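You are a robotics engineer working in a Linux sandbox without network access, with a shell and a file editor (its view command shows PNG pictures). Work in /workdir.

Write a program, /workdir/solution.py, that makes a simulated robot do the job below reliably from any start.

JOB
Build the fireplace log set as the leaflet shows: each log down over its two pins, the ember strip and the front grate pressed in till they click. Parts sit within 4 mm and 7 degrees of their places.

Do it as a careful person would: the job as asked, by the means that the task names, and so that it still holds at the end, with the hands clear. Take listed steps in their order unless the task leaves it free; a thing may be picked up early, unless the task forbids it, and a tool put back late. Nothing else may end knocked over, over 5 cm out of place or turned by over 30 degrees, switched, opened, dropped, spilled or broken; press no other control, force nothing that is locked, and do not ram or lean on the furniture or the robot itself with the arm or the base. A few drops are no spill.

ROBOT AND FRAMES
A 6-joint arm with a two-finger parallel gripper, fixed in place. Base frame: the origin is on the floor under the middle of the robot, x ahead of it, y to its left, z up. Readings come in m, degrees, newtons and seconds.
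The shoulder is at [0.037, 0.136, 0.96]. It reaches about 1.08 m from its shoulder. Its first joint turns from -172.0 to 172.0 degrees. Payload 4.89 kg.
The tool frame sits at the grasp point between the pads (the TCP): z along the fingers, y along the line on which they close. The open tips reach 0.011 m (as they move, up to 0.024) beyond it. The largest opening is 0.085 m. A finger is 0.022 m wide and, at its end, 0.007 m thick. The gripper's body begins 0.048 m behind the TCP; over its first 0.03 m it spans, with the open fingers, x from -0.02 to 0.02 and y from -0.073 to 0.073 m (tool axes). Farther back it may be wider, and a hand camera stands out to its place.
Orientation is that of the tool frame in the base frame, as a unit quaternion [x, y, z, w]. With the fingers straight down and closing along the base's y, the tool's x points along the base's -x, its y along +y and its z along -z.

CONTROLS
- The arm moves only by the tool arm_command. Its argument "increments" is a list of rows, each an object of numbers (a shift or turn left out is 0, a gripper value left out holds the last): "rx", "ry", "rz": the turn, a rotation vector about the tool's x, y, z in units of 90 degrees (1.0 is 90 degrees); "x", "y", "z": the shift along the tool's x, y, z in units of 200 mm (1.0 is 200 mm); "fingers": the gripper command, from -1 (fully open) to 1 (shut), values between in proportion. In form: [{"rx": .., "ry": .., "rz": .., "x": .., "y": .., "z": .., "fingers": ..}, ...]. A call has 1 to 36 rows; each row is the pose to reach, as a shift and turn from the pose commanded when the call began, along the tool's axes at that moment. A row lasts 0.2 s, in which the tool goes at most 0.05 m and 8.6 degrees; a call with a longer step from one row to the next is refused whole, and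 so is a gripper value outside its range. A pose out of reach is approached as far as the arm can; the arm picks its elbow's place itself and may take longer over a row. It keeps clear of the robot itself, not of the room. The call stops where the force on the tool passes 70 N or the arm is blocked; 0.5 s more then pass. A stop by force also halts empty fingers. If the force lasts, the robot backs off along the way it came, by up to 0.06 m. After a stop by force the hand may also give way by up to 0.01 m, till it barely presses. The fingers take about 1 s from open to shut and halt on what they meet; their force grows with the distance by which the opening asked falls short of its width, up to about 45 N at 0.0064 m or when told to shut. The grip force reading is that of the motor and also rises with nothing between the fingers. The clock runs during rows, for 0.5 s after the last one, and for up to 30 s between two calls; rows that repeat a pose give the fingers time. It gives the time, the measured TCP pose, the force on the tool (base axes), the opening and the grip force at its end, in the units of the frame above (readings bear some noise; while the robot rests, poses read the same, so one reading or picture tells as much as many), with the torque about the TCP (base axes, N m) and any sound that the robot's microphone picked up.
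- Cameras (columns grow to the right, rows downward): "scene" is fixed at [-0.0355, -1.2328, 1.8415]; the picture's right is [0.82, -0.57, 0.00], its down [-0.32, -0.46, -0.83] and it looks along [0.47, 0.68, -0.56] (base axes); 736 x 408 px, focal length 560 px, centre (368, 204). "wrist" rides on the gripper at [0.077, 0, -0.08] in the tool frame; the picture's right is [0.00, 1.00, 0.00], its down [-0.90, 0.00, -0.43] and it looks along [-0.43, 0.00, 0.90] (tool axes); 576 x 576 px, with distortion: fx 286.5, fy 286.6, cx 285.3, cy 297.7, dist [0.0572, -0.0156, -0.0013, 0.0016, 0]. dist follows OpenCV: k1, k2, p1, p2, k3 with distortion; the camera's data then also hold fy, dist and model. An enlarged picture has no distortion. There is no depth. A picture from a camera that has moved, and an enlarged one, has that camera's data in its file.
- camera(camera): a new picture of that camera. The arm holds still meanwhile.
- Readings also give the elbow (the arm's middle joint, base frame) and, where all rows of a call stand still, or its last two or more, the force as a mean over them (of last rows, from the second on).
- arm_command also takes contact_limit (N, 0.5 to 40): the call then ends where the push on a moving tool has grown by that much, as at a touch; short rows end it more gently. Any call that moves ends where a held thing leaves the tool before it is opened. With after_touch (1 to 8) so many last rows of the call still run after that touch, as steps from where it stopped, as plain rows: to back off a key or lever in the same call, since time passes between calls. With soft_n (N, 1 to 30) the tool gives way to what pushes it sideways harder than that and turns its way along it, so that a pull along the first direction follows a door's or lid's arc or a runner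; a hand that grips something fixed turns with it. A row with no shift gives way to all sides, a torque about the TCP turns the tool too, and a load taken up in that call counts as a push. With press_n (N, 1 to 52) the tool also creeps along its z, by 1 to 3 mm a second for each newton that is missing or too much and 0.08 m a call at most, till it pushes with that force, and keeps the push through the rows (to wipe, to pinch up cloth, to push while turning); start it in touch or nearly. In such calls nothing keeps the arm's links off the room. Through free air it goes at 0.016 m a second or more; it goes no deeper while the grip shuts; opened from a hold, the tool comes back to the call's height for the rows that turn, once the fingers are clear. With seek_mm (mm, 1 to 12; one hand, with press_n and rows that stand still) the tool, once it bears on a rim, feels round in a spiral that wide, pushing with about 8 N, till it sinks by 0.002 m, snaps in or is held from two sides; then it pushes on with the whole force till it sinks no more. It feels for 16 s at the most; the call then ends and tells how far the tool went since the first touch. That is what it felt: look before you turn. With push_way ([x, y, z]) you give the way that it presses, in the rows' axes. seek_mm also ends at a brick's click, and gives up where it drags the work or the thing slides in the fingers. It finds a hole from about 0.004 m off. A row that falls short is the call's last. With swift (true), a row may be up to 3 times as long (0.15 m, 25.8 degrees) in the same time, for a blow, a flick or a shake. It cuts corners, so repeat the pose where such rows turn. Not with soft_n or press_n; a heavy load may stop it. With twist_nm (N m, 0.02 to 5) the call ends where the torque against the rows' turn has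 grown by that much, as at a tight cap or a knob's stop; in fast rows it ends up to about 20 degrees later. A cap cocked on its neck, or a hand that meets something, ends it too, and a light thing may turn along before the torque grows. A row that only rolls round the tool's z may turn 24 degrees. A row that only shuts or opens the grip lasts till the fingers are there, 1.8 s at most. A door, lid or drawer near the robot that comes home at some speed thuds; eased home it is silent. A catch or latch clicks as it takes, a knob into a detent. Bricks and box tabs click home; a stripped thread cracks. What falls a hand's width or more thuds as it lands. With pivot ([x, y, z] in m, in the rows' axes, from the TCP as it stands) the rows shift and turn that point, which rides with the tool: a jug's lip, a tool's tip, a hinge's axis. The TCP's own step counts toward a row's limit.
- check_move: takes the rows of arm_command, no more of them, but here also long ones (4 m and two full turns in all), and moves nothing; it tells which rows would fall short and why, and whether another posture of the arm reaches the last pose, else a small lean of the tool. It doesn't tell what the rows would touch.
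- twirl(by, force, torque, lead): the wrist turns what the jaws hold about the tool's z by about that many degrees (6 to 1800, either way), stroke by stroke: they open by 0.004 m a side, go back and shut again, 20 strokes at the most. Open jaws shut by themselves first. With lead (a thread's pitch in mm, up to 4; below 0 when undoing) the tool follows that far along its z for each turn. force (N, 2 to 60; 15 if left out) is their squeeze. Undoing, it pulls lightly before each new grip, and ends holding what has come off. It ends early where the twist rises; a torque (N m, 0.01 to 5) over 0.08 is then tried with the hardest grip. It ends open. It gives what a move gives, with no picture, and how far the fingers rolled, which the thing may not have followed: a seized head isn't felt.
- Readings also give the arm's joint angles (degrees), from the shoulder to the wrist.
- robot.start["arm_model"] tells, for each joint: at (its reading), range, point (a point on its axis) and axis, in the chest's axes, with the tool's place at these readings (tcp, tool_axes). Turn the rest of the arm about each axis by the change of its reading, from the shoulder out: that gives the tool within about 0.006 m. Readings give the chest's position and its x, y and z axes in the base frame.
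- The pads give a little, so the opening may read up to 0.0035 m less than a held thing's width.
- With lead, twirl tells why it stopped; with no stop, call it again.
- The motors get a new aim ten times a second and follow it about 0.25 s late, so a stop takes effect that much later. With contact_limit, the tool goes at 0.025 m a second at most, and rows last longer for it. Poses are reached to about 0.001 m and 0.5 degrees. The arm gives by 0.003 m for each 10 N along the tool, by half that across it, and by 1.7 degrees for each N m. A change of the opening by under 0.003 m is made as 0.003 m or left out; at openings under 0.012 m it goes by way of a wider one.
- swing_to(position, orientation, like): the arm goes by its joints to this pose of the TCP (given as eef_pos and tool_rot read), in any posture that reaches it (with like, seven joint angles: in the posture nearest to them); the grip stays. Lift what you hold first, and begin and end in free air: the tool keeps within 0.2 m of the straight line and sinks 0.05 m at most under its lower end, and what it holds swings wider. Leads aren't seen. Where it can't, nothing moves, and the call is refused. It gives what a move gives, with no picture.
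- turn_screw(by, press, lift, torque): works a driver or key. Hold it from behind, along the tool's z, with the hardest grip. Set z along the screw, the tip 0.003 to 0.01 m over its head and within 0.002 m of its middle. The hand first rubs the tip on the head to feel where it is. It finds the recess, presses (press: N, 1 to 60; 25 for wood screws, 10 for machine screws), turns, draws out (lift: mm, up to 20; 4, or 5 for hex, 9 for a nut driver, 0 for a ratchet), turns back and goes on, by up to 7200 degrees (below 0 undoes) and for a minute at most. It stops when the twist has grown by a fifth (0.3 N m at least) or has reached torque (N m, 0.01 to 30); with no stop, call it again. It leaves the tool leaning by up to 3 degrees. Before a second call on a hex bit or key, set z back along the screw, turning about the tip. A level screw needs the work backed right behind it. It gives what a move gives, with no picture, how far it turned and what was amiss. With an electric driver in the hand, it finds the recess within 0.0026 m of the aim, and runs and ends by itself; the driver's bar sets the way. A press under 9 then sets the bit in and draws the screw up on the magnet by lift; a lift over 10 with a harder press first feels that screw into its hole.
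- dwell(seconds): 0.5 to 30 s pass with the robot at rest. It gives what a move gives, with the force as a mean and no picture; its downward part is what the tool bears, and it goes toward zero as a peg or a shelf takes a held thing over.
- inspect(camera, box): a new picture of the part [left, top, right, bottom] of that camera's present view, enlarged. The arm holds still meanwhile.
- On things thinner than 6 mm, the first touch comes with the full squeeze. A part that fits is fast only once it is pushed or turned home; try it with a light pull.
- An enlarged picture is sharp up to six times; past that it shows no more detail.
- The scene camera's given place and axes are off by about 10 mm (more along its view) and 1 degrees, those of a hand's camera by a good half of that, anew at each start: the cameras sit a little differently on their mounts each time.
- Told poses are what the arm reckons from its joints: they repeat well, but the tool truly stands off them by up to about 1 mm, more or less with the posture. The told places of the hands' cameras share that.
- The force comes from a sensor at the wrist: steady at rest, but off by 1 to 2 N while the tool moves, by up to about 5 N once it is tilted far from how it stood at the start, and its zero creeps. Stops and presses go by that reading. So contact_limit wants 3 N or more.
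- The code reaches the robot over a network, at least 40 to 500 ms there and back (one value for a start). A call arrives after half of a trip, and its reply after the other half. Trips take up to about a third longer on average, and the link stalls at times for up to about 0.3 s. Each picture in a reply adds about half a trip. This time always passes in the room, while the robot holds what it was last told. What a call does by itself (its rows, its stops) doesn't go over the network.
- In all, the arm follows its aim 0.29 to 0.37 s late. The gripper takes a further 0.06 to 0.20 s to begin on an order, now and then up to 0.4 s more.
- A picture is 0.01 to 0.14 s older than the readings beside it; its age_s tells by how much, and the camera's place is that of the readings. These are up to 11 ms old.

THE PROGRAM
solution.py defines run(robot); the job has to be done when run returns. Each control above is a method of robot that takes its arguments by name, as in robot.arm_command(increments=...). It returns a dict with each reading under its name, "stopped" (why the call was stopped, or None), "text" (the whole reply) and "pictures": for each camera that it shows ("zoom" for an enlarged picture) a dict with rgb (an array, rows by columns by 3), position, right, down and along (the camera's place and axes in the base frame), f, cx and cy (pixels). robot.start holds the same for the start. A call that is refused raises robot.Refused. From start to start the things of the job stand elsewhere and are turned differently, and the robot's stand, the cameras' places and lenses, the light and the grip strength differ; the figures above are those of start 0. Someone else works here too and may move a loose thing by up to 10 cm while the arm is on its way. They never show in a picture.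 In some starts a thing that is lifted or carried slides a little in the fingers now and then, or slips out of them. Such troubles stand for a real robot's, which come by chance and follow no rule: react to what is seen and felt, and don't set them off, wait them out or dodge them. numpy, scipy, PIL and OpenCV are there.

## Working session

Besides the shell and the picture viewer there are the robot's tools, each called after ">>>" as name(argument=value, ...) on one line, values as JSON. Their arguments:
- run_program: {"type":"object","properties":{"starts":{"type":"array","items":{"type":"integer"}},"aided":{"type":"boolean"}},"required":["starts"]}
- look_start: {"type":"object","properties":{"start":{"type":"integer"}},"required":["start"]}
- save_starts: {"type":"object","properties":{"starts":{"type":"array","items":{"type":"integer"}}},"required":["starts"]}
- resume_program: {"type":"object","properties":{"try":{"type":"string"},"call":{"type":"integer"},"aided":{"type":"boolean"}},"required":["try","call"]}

Start 0 reads:
clock: 0.0
eef_pos: [0.5173, 0.2148, 1.0064]
tool_rot: [0.0, 1.0, 0.0, 0.0]
contact_force: [0.0, 0.0, 0.0]
torque: [0.0, 0.0, 0.0]
grip_width: 0.0851
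grip_force: 0.0
joint angles: [9.8, 2.7, 0.0, 107.6, 110.3, 90.0, 9.8]
elbow: [0.078, 0.0101, 1.385]
chest position: [0.0002, 0.0, 0.9599]
chest axes: [[1.0, -0.0002, 0.0], [0.0002, 1.0, 0.0], [0.0, 0.0, 1.0]]
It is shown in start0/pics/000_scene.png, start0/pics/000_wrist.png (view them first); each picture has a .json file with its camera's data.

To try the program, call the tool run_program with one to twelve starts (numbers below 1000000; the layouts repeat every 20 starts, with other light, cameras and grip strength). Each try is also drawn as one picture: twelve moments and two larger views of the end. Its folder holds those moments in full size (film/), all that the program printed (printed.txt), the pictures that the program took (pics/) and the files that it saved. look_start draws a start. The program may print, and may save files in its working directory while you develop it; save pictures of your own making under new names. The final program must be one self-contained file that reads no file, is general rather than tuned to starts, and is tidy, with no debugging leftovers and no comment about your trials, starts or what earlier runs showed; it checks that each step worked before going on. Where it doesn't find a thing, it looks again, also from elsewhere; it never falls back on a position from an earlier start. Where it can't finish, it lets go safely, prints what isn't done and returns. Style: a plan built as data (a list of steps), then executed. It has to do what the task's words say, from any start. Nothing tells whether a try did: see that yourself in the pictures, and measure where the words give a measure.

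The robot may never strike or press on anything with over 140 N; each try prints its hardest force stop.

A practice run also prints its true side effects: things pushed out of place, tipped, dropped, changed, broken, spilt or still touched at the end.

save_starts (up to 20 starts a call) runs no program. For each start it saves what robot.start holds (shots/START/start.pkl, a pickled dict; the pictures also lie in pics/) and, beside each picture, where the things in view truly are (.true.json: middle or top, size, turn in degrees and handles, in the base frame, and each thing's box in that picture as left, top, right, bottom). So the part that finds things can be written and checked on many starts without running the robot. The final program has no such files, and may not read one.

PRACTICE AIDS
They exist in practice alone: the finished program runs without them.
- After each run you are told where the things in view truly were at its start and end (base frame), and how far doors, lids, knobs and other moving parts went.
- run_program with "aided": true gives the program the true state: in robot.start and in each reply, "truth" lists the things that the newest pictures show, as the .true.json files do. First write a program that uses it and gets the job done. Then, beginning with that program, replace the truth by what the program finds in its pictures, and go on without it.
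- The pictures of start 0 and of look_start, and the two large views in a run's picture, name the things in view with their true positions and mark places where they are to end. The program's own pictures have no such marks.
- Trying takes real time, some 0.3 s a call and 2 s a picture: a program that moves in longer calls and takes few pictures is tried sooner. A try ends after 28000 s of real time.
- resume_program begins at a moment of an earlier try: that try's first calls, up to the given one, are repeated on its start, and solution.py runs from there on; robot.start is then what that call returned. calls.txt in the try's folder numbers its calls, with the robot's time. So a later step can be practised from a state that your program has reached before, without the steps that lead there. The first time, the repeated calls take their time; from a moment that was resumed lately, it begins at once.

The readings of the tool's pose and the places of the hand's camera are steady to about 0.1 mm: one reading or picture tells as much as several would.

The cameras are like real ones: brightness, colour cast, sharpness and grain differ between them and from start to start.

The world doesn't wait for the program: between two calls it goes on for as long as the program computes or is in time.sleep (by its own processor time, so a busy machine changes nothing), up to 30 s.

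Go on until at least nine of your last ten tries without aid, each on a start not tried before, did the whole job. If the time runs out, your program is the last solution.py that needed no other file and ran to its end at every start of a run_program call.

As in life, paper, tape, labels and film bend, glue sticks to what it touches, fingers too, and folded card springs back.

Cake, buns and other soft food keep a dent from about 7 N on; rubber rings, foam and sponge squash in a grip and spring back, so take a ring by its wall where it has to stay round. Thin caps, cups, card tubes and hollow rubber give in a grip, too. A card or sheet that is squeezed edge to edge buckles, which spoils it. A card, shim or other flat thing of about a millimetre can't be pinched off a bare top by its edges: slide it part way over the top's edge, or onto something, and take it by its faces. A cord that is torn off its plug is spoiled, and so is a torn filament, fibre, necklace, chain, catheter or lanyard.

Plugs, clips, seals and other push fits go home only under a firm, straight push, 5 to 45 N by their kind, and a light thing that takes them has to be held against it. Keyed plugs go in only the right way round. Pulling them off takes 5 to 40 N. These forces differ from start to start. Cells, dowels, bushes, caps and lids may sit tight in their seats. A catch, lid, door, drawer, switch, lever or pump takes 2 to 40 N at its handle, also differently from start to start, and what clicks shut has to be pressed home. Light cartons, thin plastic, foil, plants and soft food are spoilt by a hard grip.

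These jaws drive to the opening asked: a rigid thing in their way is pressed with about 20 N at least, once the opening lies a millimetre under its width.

```bash
cd /workdir; ls -laR . | head -50; cat start0/pics/*.json; nproc; free -g
```

```text
.:
total 16
drwxr-xr-x  4 agent agent 4096 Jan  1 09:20 .
drwxr-xr-x 22 root  root  4096 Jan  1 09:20 ..
drwxr-xr-x  2 agent agent 4096 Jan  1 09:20 pics
drwxr-xr-x  3 agent agent 4096 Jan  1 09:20 start0

./pics:
total 8
drwxr-xr-x 2 agent agent 4096 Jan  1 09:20 .
drwxr-xr-x 4 agent agent 4096 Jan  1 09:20 ..

./start0:
total 12
drwxr-xr-x 3 agent agent 4096 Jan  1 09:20 .
drwxr-xr-x 4 agent agent 4096 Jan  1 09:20 ..
drwxr-xr-x 2 agent agent 4096 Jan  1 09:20 pics

./start0/pics:
total 1000
drwxr-xr-x 2 agent agent   4096 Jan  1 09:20 .
drwxr-xr-x 3 agent agent   4096 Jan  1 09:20 ..
-rw-r--r-- 1 agent agent    198 Jan  1  1970 000_scene.json
-rw-r--r-- 1 agent agent 522227 Jan  1  1970 000_scene.png
-rw-r--r-- 1 agent agent    268 Jan  1  1970 000_wrist.json
-rw-r--r-- 1 agent agent 481641 Jan  1  1970 000_wrist.png
{"position": [-0.0355, -1.2328, 1.8415], "right": [0.8209, -0.571, 0.0], "down": [-0.3203, -0.4605, -0.8278], "along": [0.4727, 0.6796, -0.561], "f": 560.5, "cx": 368.0, "cy": 204.0, "age_s": 0.048}{"position": [0.4415, 0.2138, 1.0859], "right": [-0.0001, 1.0, 0.0005], "down": [0.9028, -0.0, 0.43], "along": [0.43, 0.0006, -0.9028], "f": 286.5, "cx": 285.3, "cy": 297.7, "fy": 286.6, "dist": [0.0572, -0.0156, -0.0013, 0.0016, 0], "model": "radial", "age_s": 0.024}2
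               total        used        free      shared  buff/cache   available
Mem:               3           0           3           0           0           3
Swap:              0           0           0
```

View /workdir/start0/pics/000_scene.png

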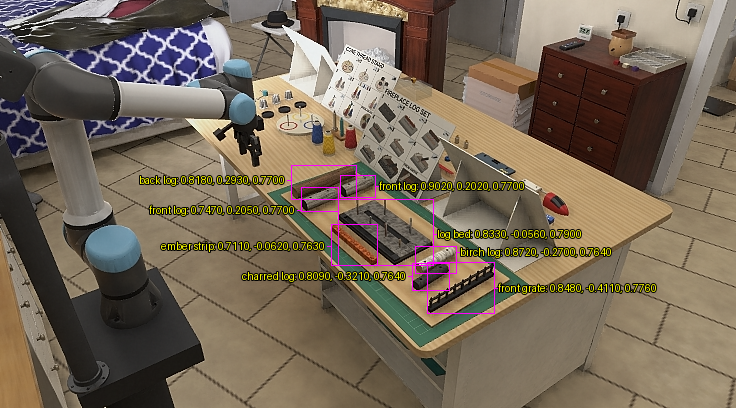

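View /workdir/start0/pics/000_wrist.png

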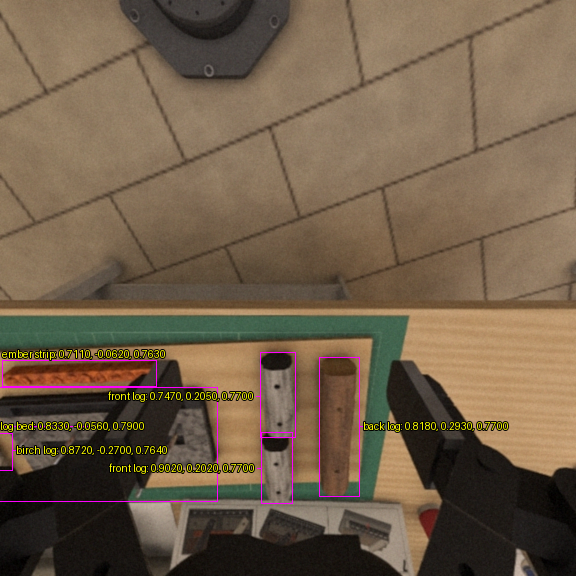

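>>> save_starts(starts=[0,1,2,3,4,5,6,7,8,9,10,11,12,13,14,15,16,17,18,19])

```text
shots/0: start.pkl, pics/000_scene.true.json, pics/000_wrist.true.json
shots/1: start.pkl, pics/000_scene.true.json, pics/000_wrist.true.json
shots/2: start.pkl, pics/000_scene.true.json, pics/000_wrist.true.json
shots/3: start.pkl, pics/000_scene.true.json, pics/000_wrist.true.json
shots/4: start.pkl, pics/000_scene.true.json, pics/000_wrist.true.json
shots/5: start.pkl, pics/000_scene.true.json, pics/000_wrist.true.json
shots/6: start.pkl, pics/000_scene.true.json, pics/000_wrist.true.json
shots/7: start.pkl, pics/000_scene.true.json, pics/000_wrist.true.json
shots/8: start.pkl, pics/000_scene.true.json, pics/000_wrist.true.json
shots/9: start.pkl, pics/000_scene.true.json, pics/000_wrist.true.json
shots/10: start.pkl, pics/000_scene.true.json, pics/000_wrist.true.json
shots/11: start.pkl, pics/000_scene.true.json, pics/000_wrist.true.json
shots/12: start.pkl, pics/000_scene.true.json, pics/000_wrist.true.json
shots/13: start.pkl, pics/000_scene.true.json, pics/000_wrist.true.json
shots/14: start.pkl, pics/000_scene.true.json, pics/000_wrist.true.json
shots/15: start.pkl, pics/000_scene.true.json, pics/000_wrist.true.json
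shots/16: start.pkl, pics/000_scene.true.json, pics/000_wrist.true.json
shots/17: start.pkl, pics/000_scene.true.json, pics/000_wrist.true.json
shots/18: start.pkl, pics/000_scene.true.json, pics/000_wrist.true.json
shots/19: start.pkl, pics/000_scene.true.json, pics/000_wrist.true.json
```

>>> look_start(start=1)

```text
clock: 0.0
eef_pos: [0.548, 0.1177, 1.008]
tool_rot: [0.0, 1.0, 0.0, 0.001]
contact_force: [0.0, 0.0, 0.0]
torque: [0.0, 0.0, 0.0]
grip_width: 0.0851
grip_force: 0.0
joint angles: [-1.9, 2.1, 0.0, 108.0, 110.2, 90.0, -1.9]
elbow: [0.0762, 0.0061, 1.3851]
chest position: [0.0001, 0.0001, 0.9601]
chest axes: [[1.0, -0.0002, 0.0], [0.0002, 1.0, 0.0], [0.0, 0.0, 1.0]]
pictures: runs/002_start1/pics/000_scene.png, runs/002_start1/pics/000_wrist.png
```

```bash
cd /workdir; cat shots/0/pics/000_scene.true.json; echo; cat shots/0/pics/000_wrist.true.json; echo; python3 -c "
import pickle
s=pickle.load(open('shots/0/start.pkl','rb'))
for k,v in s.items():
    if k!='pictures': print(k,v)
for k,v in s['pictures'].items(): print(k,{a:b for a,b in v.items() if a!='rgb'})
"; python3 -V; pip list 2>/dev/null
```

```text
{"time_s": 0.0, "things": [{"name": "log bed", "centre": [0.833, -0.056, 0.79], "size": [0.3, 0.156, 0.08], "yaw": -88.0, "tilt": 0, "foot_top_z": [0.75, 0.83], "box": [338, 199, 433, 265]}, {"name": "back log", "centre": [0.818, 0.293, 0.77], "size": [0.25, 0.048, 0.04], "yaw": 2.0, "tilt": 0, "foot_top_z": [0.75, 0.79], "box": [291, 165, 356, 199]}, {"name": "front log", "centre": [0.747, 0.205, 0.77], "size": [0.124, 0.045, 0.04], "yaw": 2.0, "tilt": 0, "foot_top_z": [0.75, 0.79], "box": [301, 187, 338, 211]}, {"name": "front log", "centre": [0.902, 0.202, 0.77], "size": [0.124, 0.045, 0.04], "yaw": 2.0, "tilt": 0, "foot_top_z": [0.75, 0.79],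 "box": [340, 175, 375, 197]}, {"name": "birch log", "centre": [0.872, -0.27, 0.764], "size": [0.135, 0.033, 0.028], "yaw": 2.0, "tilt": 0, "foot_top_z": [0.75, 0.778], "box": [415, 246, 456, 273]}, {"name": "charred log", "centre": [0.809, -0.321, 0.764], "size": [0.12, 0.031, 0.027], "yaw": -175.0, "tilt": 0, "foot_top_z": [0.75, 0.777], "box": [412, 263, 449, 290]}, {"name": "ember strip", "centre": [0.711, -0.062, 0.763], "size": [0.22, 0.02, 0.026], "yaw": -88.0, "tilt": 0, "foot_top_z": [0.75, 0.776], "box": [331, 224, 377, 265]}, {"name": "front grate", "centre": [0.848, -0.411, 0.776], "size": [0.25, 0.016, 0.051], "yaw": 2.0, "tilt": 0, "foot_top_z": [0.75, 0.801], "box": [427, 262, 494, 313]}]}
{"time_s": 0.0, "things": [{"name": "log bed", "centre": [0.833, -0.056, 0.79], "size": [0.3, 0.156, 0.08], "yaw": -88.0, "tilt": 0, "foot_top_z": [0.75, 0.83], "box": [-8, 387, 217, 501]}, {"name": "back log", "centre": [0.818, 0.293, 0.77], "size": [0.25, 0.048, 0.04], "yaw": 2.0, "tilt": 0, "foot_top_z": [0.75, 0.79], "box": [319, 357, 359, 496]}, {"name": "front log", "centre": [0.747, 0.205, 0.77], "size": [0.124, 0.045, 0.04], "yaw": 2.0, "tilt": 0, "foot_top_z": [0.75, 0.79], "box": [260, 352, 295, 437]}, {"name": "front log", "centre": [0.902, 0.202, 0.77], "size": [0.124, 0.045, 0.04], "yaw": 2.0, "tilt": 0, "foot_top_z": [0.75, 0.79], "box": [261, 432, 292, 503]}, {"name": "birch log", "centre": [0.872, -0.27, 0.764], "size": [0.135, 0.033, 0.028], "yaw": 2.0, "tilt": 0, "foot_top_z": [0.75, 0.778], "box": [-12, 433, 12, 470]}, {"name": "charred log", "centre": [0.809, -0.321, 0.764], "size": [0.12, 0.031, 0.027], "yaw": -175.0, "tilt": 0, "foot_top_z": [0.75, 0.777]}, {"name": "ember strip", "centre": [0.711, -0.062, 0.763], "size": [0.22, 0.02, 0.026], "yaw":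 -88.0, "tilt": 0, "foot_top_z": [0.75, 0.776], "box": [2, 360, 156, 386]}, {"name": "front grate", "centre": [0.848, -0.411, 0.776], "size": [0.25, 0.016, 0.051], "yaw": 2.0, "tilt": 0, "foot_top_z": [0.75, 0.801]}]}
stopped None
text clock: 0.0
eef_pos: [0.5173, 0.2148, 1.0064]
tool_rot: [0.0, 1.0, 0.0, 0.0]
contact_force: [0.0, 0.0, 0.0]
torque: [0.0, 0.0, 0.0]
grip_width: 0.0851
grip_force: 0.0
joint angles: [9.8, 2.7, 0.0, 107.6, 110.3, 90.0, 9.8]
elbow: [0.078, 0.0101, 1.385]
chest position: [0.0002, 0.0, 0.9599]
chest axes: [[1.0, -0.0002, 0.0], [0.0002, 1.0, 0.0], [0.0, 0.0, 1.0]]
clock 0.0
eef_pos [0.5173, 0.2148, 1.0064]
tool_rot [0.0, 1.0, 0.0, 0.0]
contact_force [0.0, 0.0, 0.0]
torque [0.0, 0.0, 0.0]
grip_width 0.0851
grip_force 0.0
joint angles [9.8, 2.7, 0.0, 107.6, 110.3, 90.0, 9.8]
elbow [0.078, 0.0101, 1.385]
chest position [0.0002, 0.0, 0.9599]
chest axes [[1.0, -0.0002, 0.0], [0.0002, 1.0, 0.0], [0.0, 0.0, 1.0]]
arm_model {'at': [9.81, 2.67, 0.0, 107.64, 110.28, 90.0, 9.84], 'range': [[-170.0, 170.0], [-95.0, 112.0], [0.0, 0.0], [2.0, 164.0], [-66.0, 273.0], [-170.0, 170.0], [-175.0, 175.0]], 'point': [[0.06, 0.0, 0.0], [0.0365, 0.136, 0.0], [0.0365, 0.136, 0.0], [0.0783, 0.0103, 0.4245], [0.4406, 0.0729, 0.2885], [0.4189, 0.198, 0.2885], [0.5174, 0.2151, 0.1885]], 'axis': [[0.0, 0.0, 1.0], [-0.1703, 0.9854, 0.0], [0.0, 0.0, 0.0], [-0.1703, 0.9854, 0.0], [0.1703, -0.9854, 0.0], [-0.9854, -0.1703, 0.0005], [-0.0004, -0.0001, -1.0]], 'slides': [False, False, False, False, False, False, False], 'tcp': [0.5174, 0.215, 0.0464], 'tool_axes': [[-1.0, 0.0006, 0.0004], [0.0006, 1.0, -0.0001], [-0.0004, -0.0001, -1.0]]}
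scene {'position': array([-0.0355, -1.2328,  1.8415]), 'right': array([ 0.8209, -0.571 ,  0.    ]), 'down': array([-0.3203, -0.4605, -0.8278]), 'along': array([ 0.4727,  0.6796, -0.561 ]), 'f': 560.5, 'cx': 368.0, 'cy': 204.0, 'age_s': 0.048}
wrist {'position': array([0.4415, 0.2138, 1.0859]), 'right': array([-1.e-04,  1.e+00,  5.e-04]), 'down': array([ 0.9028, -0.    ,  0.43  ]), 'along': array([ 4.300e-01,  6.000e-04, -9.028e-01]), 'f': 286.5, 'cx': 285.3, 'cy': 297.7, 'fy': 286.6, 'dist': array([ 0.0572, -0.0156, -0.0013,  0.0016,  0.    ]), 'model': 'radial', 'age_s': 0.024}
Python 3.13.15
```

View /workdir/runs/002_start1/pics/000_scene.png

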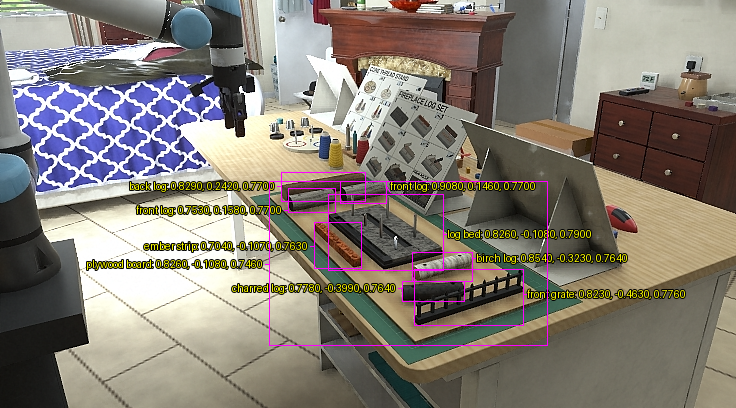

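```bash
cd /workdir; python3 -c "
import json,pickle
import numpy as np
from PIL import Image
for i in range(20):
    s=pickle.load(open(f'shots/{i}/start.pkl','rb'))
    t=json.load(open(f'shots/{i}/pics/000_scene.true.json'))['things']
    print(i,s['eef_pos'],s['tool_rot'],s['chest position'],s['pictures']['scene']['position'],s['pictures']['wrist']['position']-np.array(s['eef_pos']),s['pictures']['wrist']['f'])
    for x in t: print('   ',x['name'],x['centre'],x['size'],x['yaw'])
for k in ['scene','wrist']:
  ims=[pickle.load(open(f'shots/{i}/start.pkl','rb'))['pictures'][k]['rgb'] for i in range(20)]
  print([im.shape for im in ims])
  if k=='scene':
    for j in range(2):
      Image.fromarray(np.vstack([np.hstack(ims[j*10+r*2:j*10+r*2+2]) for r in range(5)])).save(f'pics/all_{k}{j}.png')
  else:
    Image.fromarray(np.vstack([np.hstack([im[250:] for im in ims[r*4:r*4+4]]) for r in range(5)])).save(f'pics/all_{k}.png')
"
```

```text
0 [0.5173, 0.2148, 1.0064] [0.0, 1.0, 0.0, 0.0] [0.0002, 0.0, 0.9599] [-0.0355 -1.2328  1.8415] [-0.0758 -0.001   0.0795] 286.5
    log bed [0.833, -0.056, 0.79] [0.3, 0.156, 0.08] -88.0
    back log [0.818, 0.293, 0.77] [0.25, 0.048, 0.04] 2.0
    front log [0.747, 0.205, 0.77] [0.124, 0.045, 0.04] 2.0
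    front log [0.902, 0.202, 0.77] [0.124, 0.045, 0.04] 2.0
    birch log [0.872, -0.27, 0.764] [0.135, 0.033, 0.028] 2.0
    charred log [0.809, -0.321, 0.764] [0.12, 0.031, 0.027] -175.0
    ember strip [0.711, -0.062, 0.763] [0.22, 0.02, 0.026] -88.0
    front grate [0.848, -0.411, 0.776] [0.25, 0.016, 0.051] 2.0
1 [0.548, 0.1177, 1.008] [0.0, 1.0, 0.0, 0.001] [0.0001, 0.0001, 0.9601] [ 0.2199 -1.1905  1.3441] [-0.0781 -0.0008  0.0789] 286.5
    log bed [0.826, -0.108, 0.79] [0.3, 0.156, 0.08] -90.0
    back log [0.829, 0.242, 0.77] [0.25, 0.048, 0.04] 0.0
    front log [0.753, 0.158, 0.77] [0.124, 0.045, 0.04] 0.0
    front log [0.908, 0.146, 0.77] [0.124, 0.045, 0.04] 0.0
    birch log [0.854, -0.323, 0.764] [0.135, 0.033, 0.028] 0.0
    charred log [0.778, -0.399, 0.764] [0.12, 0.031, 0.027] 160.0
    ember strip [0.704, -0.107, 0.763] [0.22, 0.02, 0.026] -90.0
    front grate [0.823, -0.463, 0.776] [0.25, 0.016, 0.051] 0.0
    plywood board [0.826, -0.108, 0.746] [0.8, 0.31, 0.009] -90.0
2 [0.5131, 0.0587, 1.0981] [0.001, 1.0, 0.0, 0.001] [-0.0001, 0.0001, 0.9599] [0.284  0.6551 1.4372] [-0.0783  0.0008  0.0792] 286.5
    log bed [0.774, -0.052, 0.79] [0.3, 0.156, 0.08] -88.0
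    back log [0.777, 0.334, 0.77] [0.25, 0.048, 0.04] -8.0
    front log [0.69, 0.21, 0.77] [0.124, 0.045, 0.04] 2.0
    front log [0.845, 0.205, 0.77] [0.124, 0.045, 0.04] 2.0
    birch log [0.812, -0.266, 0.764] [0.135, 0.033, 0.028] 2.0
    charred log [0.754, -0.338, 0.764] [0.12, 0.031, 0.027] 2.0
    ember strip [0.652, -0.057, 0.763] [0.22, 0.02, 0.026] -88.0
    front grate [0.787, -0.407, 0.776] [0.25, 0.016, 0.051] 2.0
3 [0.5494, 0.1101, 1.062] [0.0, 1.0, 0.0, 0.0] [0.0001, -0.0, 0.96] [ 0.1192 -1.2417  1.9081] [-0.0766  0.0016  0.0793] 286.5
    log bed [0.828, -0.022, 0.79] [0.3, 0.156, 0.08] -86.0
    back log [0.806, 0.327, 0.77] [0.25, 0.048, 0.04] 4.0
    front log [0.736, 0.238, 0.77] [0.124, 0.045, 0.04] 4.0
    front log [0.892, 0.237, 0.77] [0.124, 0.045, 0.04] 4.0
    birch log [0.871, -0.235, 0.764] [0.135, 0.033, 0.028] 4.0
    charred log [0.816, -0.309, 0.764] [0.12, 0.031, 0.027] 4.0
    ember strip [0.706, -0.03, 0.763] [0.22, 0.02, 0.026] -86.0
    front grate [0.85, -0.377, 0.776] [0.25, 0.016, 0.051] 4.0
    plywood board [0.828, -0.022, 0.746] [0.8, 0.31, 0.009] -86.0
4 [0.301, -0.3563, 1.0066] [0.0, 1.0, 0.0, 0.0] [0.0001, 0.0, 0.96] [ 0.0667 -1.4532  2.0213] [-0.0757 -0.001   0.0794] 286.5
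    log bed [0.814, -0.212, 0.79] [0.3, 0.156, 0.08] -91.0
    back log [0.818, 0.138, 0.77] [0.25, 0.048, 0.04] -1.0
    front log [0.742, 0.054, 0.77] [0.124, 0.045, 0.04] -1.0
    front log [0.897, 0.042, 0.77] [0.124, 0.045, 0.04] -1.0
    birch log [0.842, -0.427, 0.764] [0.135, 0.033, 0.028] -1.0
    charred log [0.781, -0.497, 0.764] [0.12, 0.031, 0.027] -1.0
    ember strip [0.692, -0.211, 0.763] [0.22, 0.02, 0.026] -91.0
    front grate [0.816, -0.583, 0.756] [0.25, 0.016, 0.051] -11.0
5 [0.5138, -0.118, 1.0865] [0.0, 1.0, 0.0, 0.0] [0.0001, -0.0, 0.96] [ 0.0014 -1.0024  1.2631] [-0.0778 -0.0016  0.0786] 286.5
    log bed [0.83, 0.0, 0.79] [0.3, 0.156, 0.08] -89.0
    back log [0.826, 0.35, 0.77] [0.25, 0.048, 0.04] 1.0
    front log [0.752, 0.264, 0.77] [0.124, 0.045, 0.04] 1.0
    front log [0.907, 0.255, 0.77] [0.124, 0.045, 0.04] 1.0
    birch log [0.862, -0.215, 0.764] [0.135, 0.033, 0.028] 1.0
    charred log [0.803, -0.286, 0.764] [0.12, 0.031, 0.027] 1.0
    ember strip [0.708, -0.002, 0.763] [0.22, 0.02, 0.026] -89.0
    front grate [0.851, -0.36, 0.756] [0.25, 0.016, 0.051] 1.0
6 [0.3097, -0.3393, 1.0903] [0.0, 1.0, 0.0, 0.001] [-0.0001, -0.0, 0.9598] [0.5147 0.6063 1.581 ] [-0.0761  0.0011  0.0792] 286.5
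    log bed [0.816, -0.162, 0.79] [0.3, 0.156, 0.08] -92.0
    back log [0.829, 0.188, 0.77] [0.25, 0.048, 0.04] -2.0
    front log [0.734, 0.09, 0.77] [0.124, 0.045, 0.04] -91.0
    front log [0.905, 0.09, 0.77] [0.124, 0.045, 0.04] -2.0
    birch log [0.839, -0.378, 0.764] [0.135, 0.033, 0.028] -2.0
    charred log [0.777, -0.446, 0.764] [0.12, 0.031, 0.027] -2.0
    ember strip [0.695, -0.158, 0.763] [0.22, 0.02, 0.026] -92.0
    front grate [0.804, -0.517, 0.776] [0.25, 0.016, 0.051] -2.0
7 [0.5882, -0.2625, 1.0101] [0.0, 1.0, -0.001, 0.0] [-0.0001, 0.0001, 0.9599] [-0.0316 -0.8294  1.2072] [-0.0777  0.0009  0.0794] 286.5
    log bed [0.733, -0.177, 0.79] [0.3, 0.156, 0.08] -87.0
    back log [0.717, 0.173, 0.77] [0.25, 0.048, 0.04] 3.0
    front log [0.646, 0.084, 0.77] [0.124, 0.045, 0.04] 3.0
    front log [0.801, 0.082, 0.77] [0.124, 0.045, 0.04] 3.0
    birch log [0.758, -0.362, 0.764] [0.135, 0.033, 0.028] -3.0
    charred log [0.717, -0.463, 0.764] [0.12, 0.031, 0.027] 3.0
    ember strip [0.612, -0.183, 0.763] [0.22, 0.02, 0.026] -87.0
    front grate [0.737, -0.549, 0.756] [0.25, 0.016, 0.051] 20.0
    plywood board [0.733, -0.177, 0.746] [0.8, 0.31, 0.009] -87.0
8 [0.5909, -0.0459, 1.0042] [0.0, 1.0, 0.0, 0.0] [-0.0, 0.0, 0.96] [-0.0094 -1.3492  1.8794] [-0.077  -0.0016  0.0792] 286.5
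    log bed [0.807, -0.17, 0.79] [0.3, 0.156, 0.08] -89.0
    back log [0.804, 0.179, 0.77] [0.25, 0.048, 0.04] 1.0
    front log [0.729, 0.094, 0.77] [0.124, 0.045, 0.04] 1.0
    front log [0.885, 0.085, 0.77] [0.124, 0.045, 0.04] 1.0
    birch log [0.84, -0.385, 0.764] [0.135, 0.033, 0.028] 1.0
    charred log [0.78, -0.456, 0.764] [0.12, 0.031, 0.027] 1.0
    ember strip [0.685, -0.172, 0.763] [0.22, 0.02, 0.026] -89.0
    front grate [0.811, -0.525, 0.776] [0.25, 0.016, 0.051] 1.0
    plywood board [0.807, -0.17, 0.746] [0.8, 0.31, 0.009] -89.0
9 [0.6077, -0.09, 1.0051] [0.0, 1.0, 0.0, 0.001] [0.0001, 0.0, 0.9599] [ 0.1941 -1.1586  1.3668] [-0.0766  0.0011  0.0792] 286.5
    log bed [0.751, -0.063, 0.79] [0.3, 0.156, 0.08] -91.0
    back log [0.766, 0.31, 0.77] [0.25, 0.048, 0.04] -178.0
    front log [0.683, 0.204, 0.77] [0.124, 0.045, 0.04] -1.0
    front log [0.838, 0.19, 0.77] [0.124, 0.045, 0.04] -1.0
    birch log [0.775, -0.278, 0.764] [0.135, 0.033, 0.028] -1.0
    charred log [0.714, -0.347, 0.764] [0.12, 0.031, 0.027] -1.0
    ember strip [0.629, -0.06, 0.763] [0.22, 0.02, 0.026] -91.0
    front grate [0.742, -0.418, 0.776] [0.25, 0.016, 0.051] -1.0
    plywood board [0.751, -0.063, 0.746] [0.8, 0.31, 0.009] -91.0
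10 [0.5834, 0.0793, 1.0993] [0.001, 1.0, 0.0, 0.001] [-0.0, -0.0001, 0.9598] [ 0.1602 -0.873   1.1774] [-0.0782 -0.0011  0.0797] 286.5
    log bed [0.709, -0.124, 0.79] [0.3, 0.156, 0.08] -89.0
    back log [0.705, 0.226, 0.77] [0.25, 0.048, 0.04] 1.0
    front log [0.631, 0.14, 0.77] [0.124, 0.045, 0.04] 1.0
    front log [0.786, 0.132, 0.77] [0.124, 0.045, 0.04] 1.0
    birch log [0.741, -0.339, 0.764] [0.135, 0.033, 0.028] 1.0
    charred log [0.682, -0.409, 0.764] [0.12, 0.031, 0.027] 1.0
    ember strip [0.587, -0.125, 0.763] [0.22, 0.02, 0.026] -89.0
    front grate [0.712, -0.479, 0.776] [0.25, 0.016, 0.051] 1.0
    plywood board [0.709, -0.124, 0.746] [0.8, 0.31, 0.009] -89.0
11 [0.4675, -0.2265, 0.9987] [0.0, 1.0, 0.0, 0.0] [0.0001, 0.0001, 0.9599] [ 0.282  -1.2792  1.1348] [-0.0778 -0.0013  0.079 ] 286.5
    log bed [0.808, -0.12, 0.79] [0.3, 0.156, 0.08] -90.0
    back log [0.811, 0.23, 0.77] [0.25, 0.048, 0.04] 0.0
    front log [0.735, 0.146, 0.77] [0.124, 0.045, 0.04] 0.0
    front log [0.89, 0.134, 0.77] [0.124, 0.045, 0.04] 0.0
    birch log [0.836, -0.335, 0.764] [0.135, 0.033, 0.028] 0.0
    charred log [0.776, -0.405, 0.764] [0.12, 0.031, 0.027] 0.0
    ember strip [0.686, -0.119, 0.763] [0.22, 0.02, 0.026] -90.0
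    front grate [0.805, -0.475, 0.776] [0.25, 0.016, 0.051] 0.0
    plywood board [0.808, -0.12, 0.746] [0.8, 0.31, 0.009] -90.0
12 [0.3924, -0.2047, 1.1001] [-0.001, 1.0, 0.0, 0.001] [-0.0, -0.0001, 0.96] [0.5039 0.5527 1.5745] [-0.077   0.0017  0.0792] 286.5
    log bed [0.831, -0.172, 0.79] [0.3, 0.156, 0.08] -87.0
    back log [0.814, 0.177, 0.77] [0.25, 0.048, 0.04] 3.0
    front log [0.743, 0.089, 0.77] [0.124, 0.045, 0.04] 3.0
    front log [0.899, 0.086, 0.77] [0.124, 0.045, 0.04] 3.0
    birch log [0.871, -0.386, 0.764] [0.135, 0.033, 0.028] 3.0
    charred log [0.815, -0.458, 0.764] [0.12, 0.031, 0.027] 3.0
    ember strip [0.726, -0.168, 0.76] [0.22, 0.02, 0.026] -86.0
    front grate [0.848, -0.527, 0.776] [0.25, 0.016, 0.051] 3.0
13 [0.5437, 0.1349, 1.0647] [0.0, 1.0, 0.0, 0.0] [-0.0001, 0.0, 0.96] [-0.2028 -0.9443  2.0981] [-0.0767 -0.0018  0.0793] 286.5
    log bed [0.764, -0.103, 0.79] [0.3, 0.156, 0.08] -89.0
    back log [0.756, 0.247, 0.77] [0.25, 0.048, 0.04] 1.0
    front log [0.683, 0.16, 0.77] [0.124, 0.045, 0.04] 1.0
    front log [0.838, 0.154, 0.77] [0.124, 0.045, 0.04] 1.0
    birch log [0.798, -0.317, 0.764] [0.135, 0.033, 0.028] 1.0
    charred log [0.74, -0.389, 0.764] [0.12, 0.031, 0.027] 1.0
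    ember strip [0.636, -0.08, 0.76] [0.22, 0.02, 0.026] -77.0
    front grate [0.772, -0.458, 0.776] [0.25, 0.016, 0.051] 1.0
14 [0.4866, -0.1928, 1.086] [0.0, 1.0, 0.0, 0.0] [-0.0, -0.0002, 0.9598] [-0.0848 -1.0302  1.2679] [-0.0757 -0.0005  0.0793] 286.5
    log bed [0.82, -0.11, 0.79] [0.3, 0.156, 0.08] -91.0
    back log [0.826, 0.277, 0.77] [0.25, 0.048, 0.04] 171.0
    front log [0.751, 0.156, 0.77] [0.124, 0.045, 0.04] -1.0
    front log [0.905, 0.143, 0.77] [0.124, 0.045, 0.04] -1.0
    birch log [0.846, -0.326, 0.764] [0.135, 0.033, 0.028] -1.0
    charred log [0.785, -0.395, 0.764] [0.12, 0.031, 0.027] -1.0
    ember strip [0.699, -0.108, 0.763] [0.22, 0.02, 0.026] -91.0
    front grate [0.814, -0.465, 0.776] [0.25, 0.016, 0.051] -1.0
15 [0.5509, -0.2299, 1.0441] [0.0, 1.0, 0.0, -0.001] [-0.0001, -0.0, 0.9599] [0.6059 0.5568 1.6519] [-0.078   0.0007  0.0792] 286.5
    log bed [0.822, -0.104, 0.79] [0.3, 0.156, 0.08] -91.0
    back log [0.826, 0.246, 0.77] [0.25, 0.048, 0.04] -1.0
    front log [0.75, 0.162, 0.77] [0.124, 0.045, 0.04] -1.0
    front log [0.905, 0.15, 0.77] [0.124, 0.045, 0.04] -1.0
    birch log [0.85, -0.319, 0.764] [0.135, 0.033, 0.028] -1.0
    charred log [0.789, -0.388, 0.764] [0.12, 0.031, 0.027] -1.0
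    ember strip [0.684, -0.062, 0.76] [0.22, 0.02, 0.026] -73.0
    front grate [0.811, -0.471, 0.756] [0.25, 0.016, 0.051] 164.0
    plywood board [0.822, -0.104, 0.746] [0.8, 0.31, 0.009] -91.0
16 [0.3897, 0.2001, 1.0385] [0.001, 1.0, 0.0, 0.002] [0.0001, -0.0, 0.9601] [ 0.2792 -1.2349  1.2433] [-0.0772 -0.001   0.079 ] 286.5
    log bed [0.772, -0.071, 0.79] [0.3, 0.156, 0.08] -90.0
    back log [0.764, 0.32, 0.77] [0.25, 0.048, 0.04] -175.0
    front log [0.695, 0.194, 0.77] [0.124, 0.045, 0.04] 0.0
    front log [0.85, 0.185, 0.77] [0.124, 0.045, 0.04] 0.0
    birch log [0.803, -0.286, 0.764] [0.135, 0.033, 0.028] 0.0
    charred log [0.757, -0.354, 0.764] [0.12, 0.031, 0.027] -23.0
    ember strip [0.65, -0.072, 0.763] [0.22, 0.02, 0.026] -90.0
    front grate [0.774, -0.426, 0.776] [0.25, 0.016, 0.051] 0.0
17 [0.4606, -0.2978, 1.0033] [0.0, 1.0, 0.0, 0.0] [0.0, 0.0, 0.9601] [ 0.3993 -0.7557  1.512 ] [-7.83e-02 -1.00e-04  7.93e-02] 286.5
    log bed [0.719, -0.065, 0.79] [0.3, 0.156, 0.08] -86.0
    back log [0.696, 0.284, 0.77] [0.25, 0.048, 0.04] 4.0
    front log [0.627, 0.194, 0.77] [0.124, 0.045, 0.04] 4.0
    front log [0.782, 0.195, 0.77] [0.124, 0.045, 0.04] 4.0
    birch log [0.763, -0.278, 0.764] [0.135, 0.033, 0.028] 4.0
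    charred log [0.708, -0.351, 0.764] [0.12, 0.031, 0.027] 4.0
    ember strip [0.598, -0.073, 0.763] [0.22, 0.02, 0.026] -86.0
    front grate [0.743, -0.419, 0.776] [0.25, 0.016, 0.051] 4.0
    plywood board [0.719, -0.065, 0.746] [0.8, 0.31, 0.009] -86.0
18 [0.4935, -0.2048, 1.0785] [0.0, 1.0, -0.001, 0.0] [-0.0001, -0.0002, 0.96] [-0.1589 -1.0123  1.3005] [-0.0758  0.001   0.0793] 286.5
    log bed [0.771, -0.127, 0.79] [0.3, 0.156, 0.08] -89.0
    back log [0.762, 0.223, 0.77] [0.25, 0.048, 0.04] 1.0
    front log [0.69, 0.136, 0.77] [0.124, 0.045, 0.04] 1.0
    front log [0.845, 0.13, 0.77] [0.124, 0.045, 0.04] 1.0
    birch log [0.807, -0.341, 0.764] [0.135, 0.033, 0.028] 1.0
    charred log [0.749, -0.413, 0.764] [0.12, 0.031, 0.027] 1.0
    ember strip [0.649, -0.13, 0.763] [0.22, 0.02, 0.026] -89.0
    front grate [0.78, -0.482, 0.776] [0.25, 0.016, 0.051] 1.0
    plywood board [0.771, -0.127, 0.746] [0.8, 0.31, 0.009] -89.0
19 [0.434, -0.3603, 1.0061] [0.0, 1.0, 0.0, 0.0] [0.0001, -0.0001, 0.9601] [ 0.2672 -1.2706  1.1773] [-0.0784  0.      0.079 ] 286.5
    log bed [0.821, -0.103, 0.79] [0.3, 0.156, 0.08] -87.0
    back log [0.805, 0.246, 0.77] [0.25, 0.048, 0.04] 3.0
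    front log [0.734, 0.158, 0.77] [0.124, 0.045, 0.04] 3.0
    front log [0.889, 0.155, 0.77] [0.124, 0.045, 0.04] 3.0
    birch log [0.86, -0.317, 0.764] [0.135, 0.033, 0.028] 3.0
    charred log [0.804, -0.389, 0.764] [0.12, 0.031, 0.027] 3.0
    ember strip [0.699, -0.109, 0.763] [0.22, 0.02, 0.026] -87.0
    front grate [0.837, -0.458, 0.776] [0.25, 0.016, 0.051] 3.0
[(408, 736, 3), (408, 736, 3), (408, 736, 3), (408, 736, 3), (408, 736, 3), (408, 736, 3), (408, 736, 3), (408, 736, 3), (408, 736, 3), (408, 736, 3), (408, 736, 3), (408, 736, 3), (408, 736, 3), (408, 736, 3), (408, 736, 3), (408, 736, 3), (408, 736, 3), (408, 736, 3), (408, 736, 3), (408, 736, 3)]
[(576, 576, 3), (576, 576, 3), (576, 576, 3), (576, 576, 3), (576, 576, 3), (576, 576, 3), (576, 576, 3), (576, 576, 3), (576, 576, 3), (576, 576, 3), (576, 576, 3), (576, 576, 3), (576, 576, 3), (576, 576, 3), (576, 576, 3), (576, 576, 3), (576, 576, 3), (576, 576, 3), (576, 576, 3), (576, 576, 3)]
```

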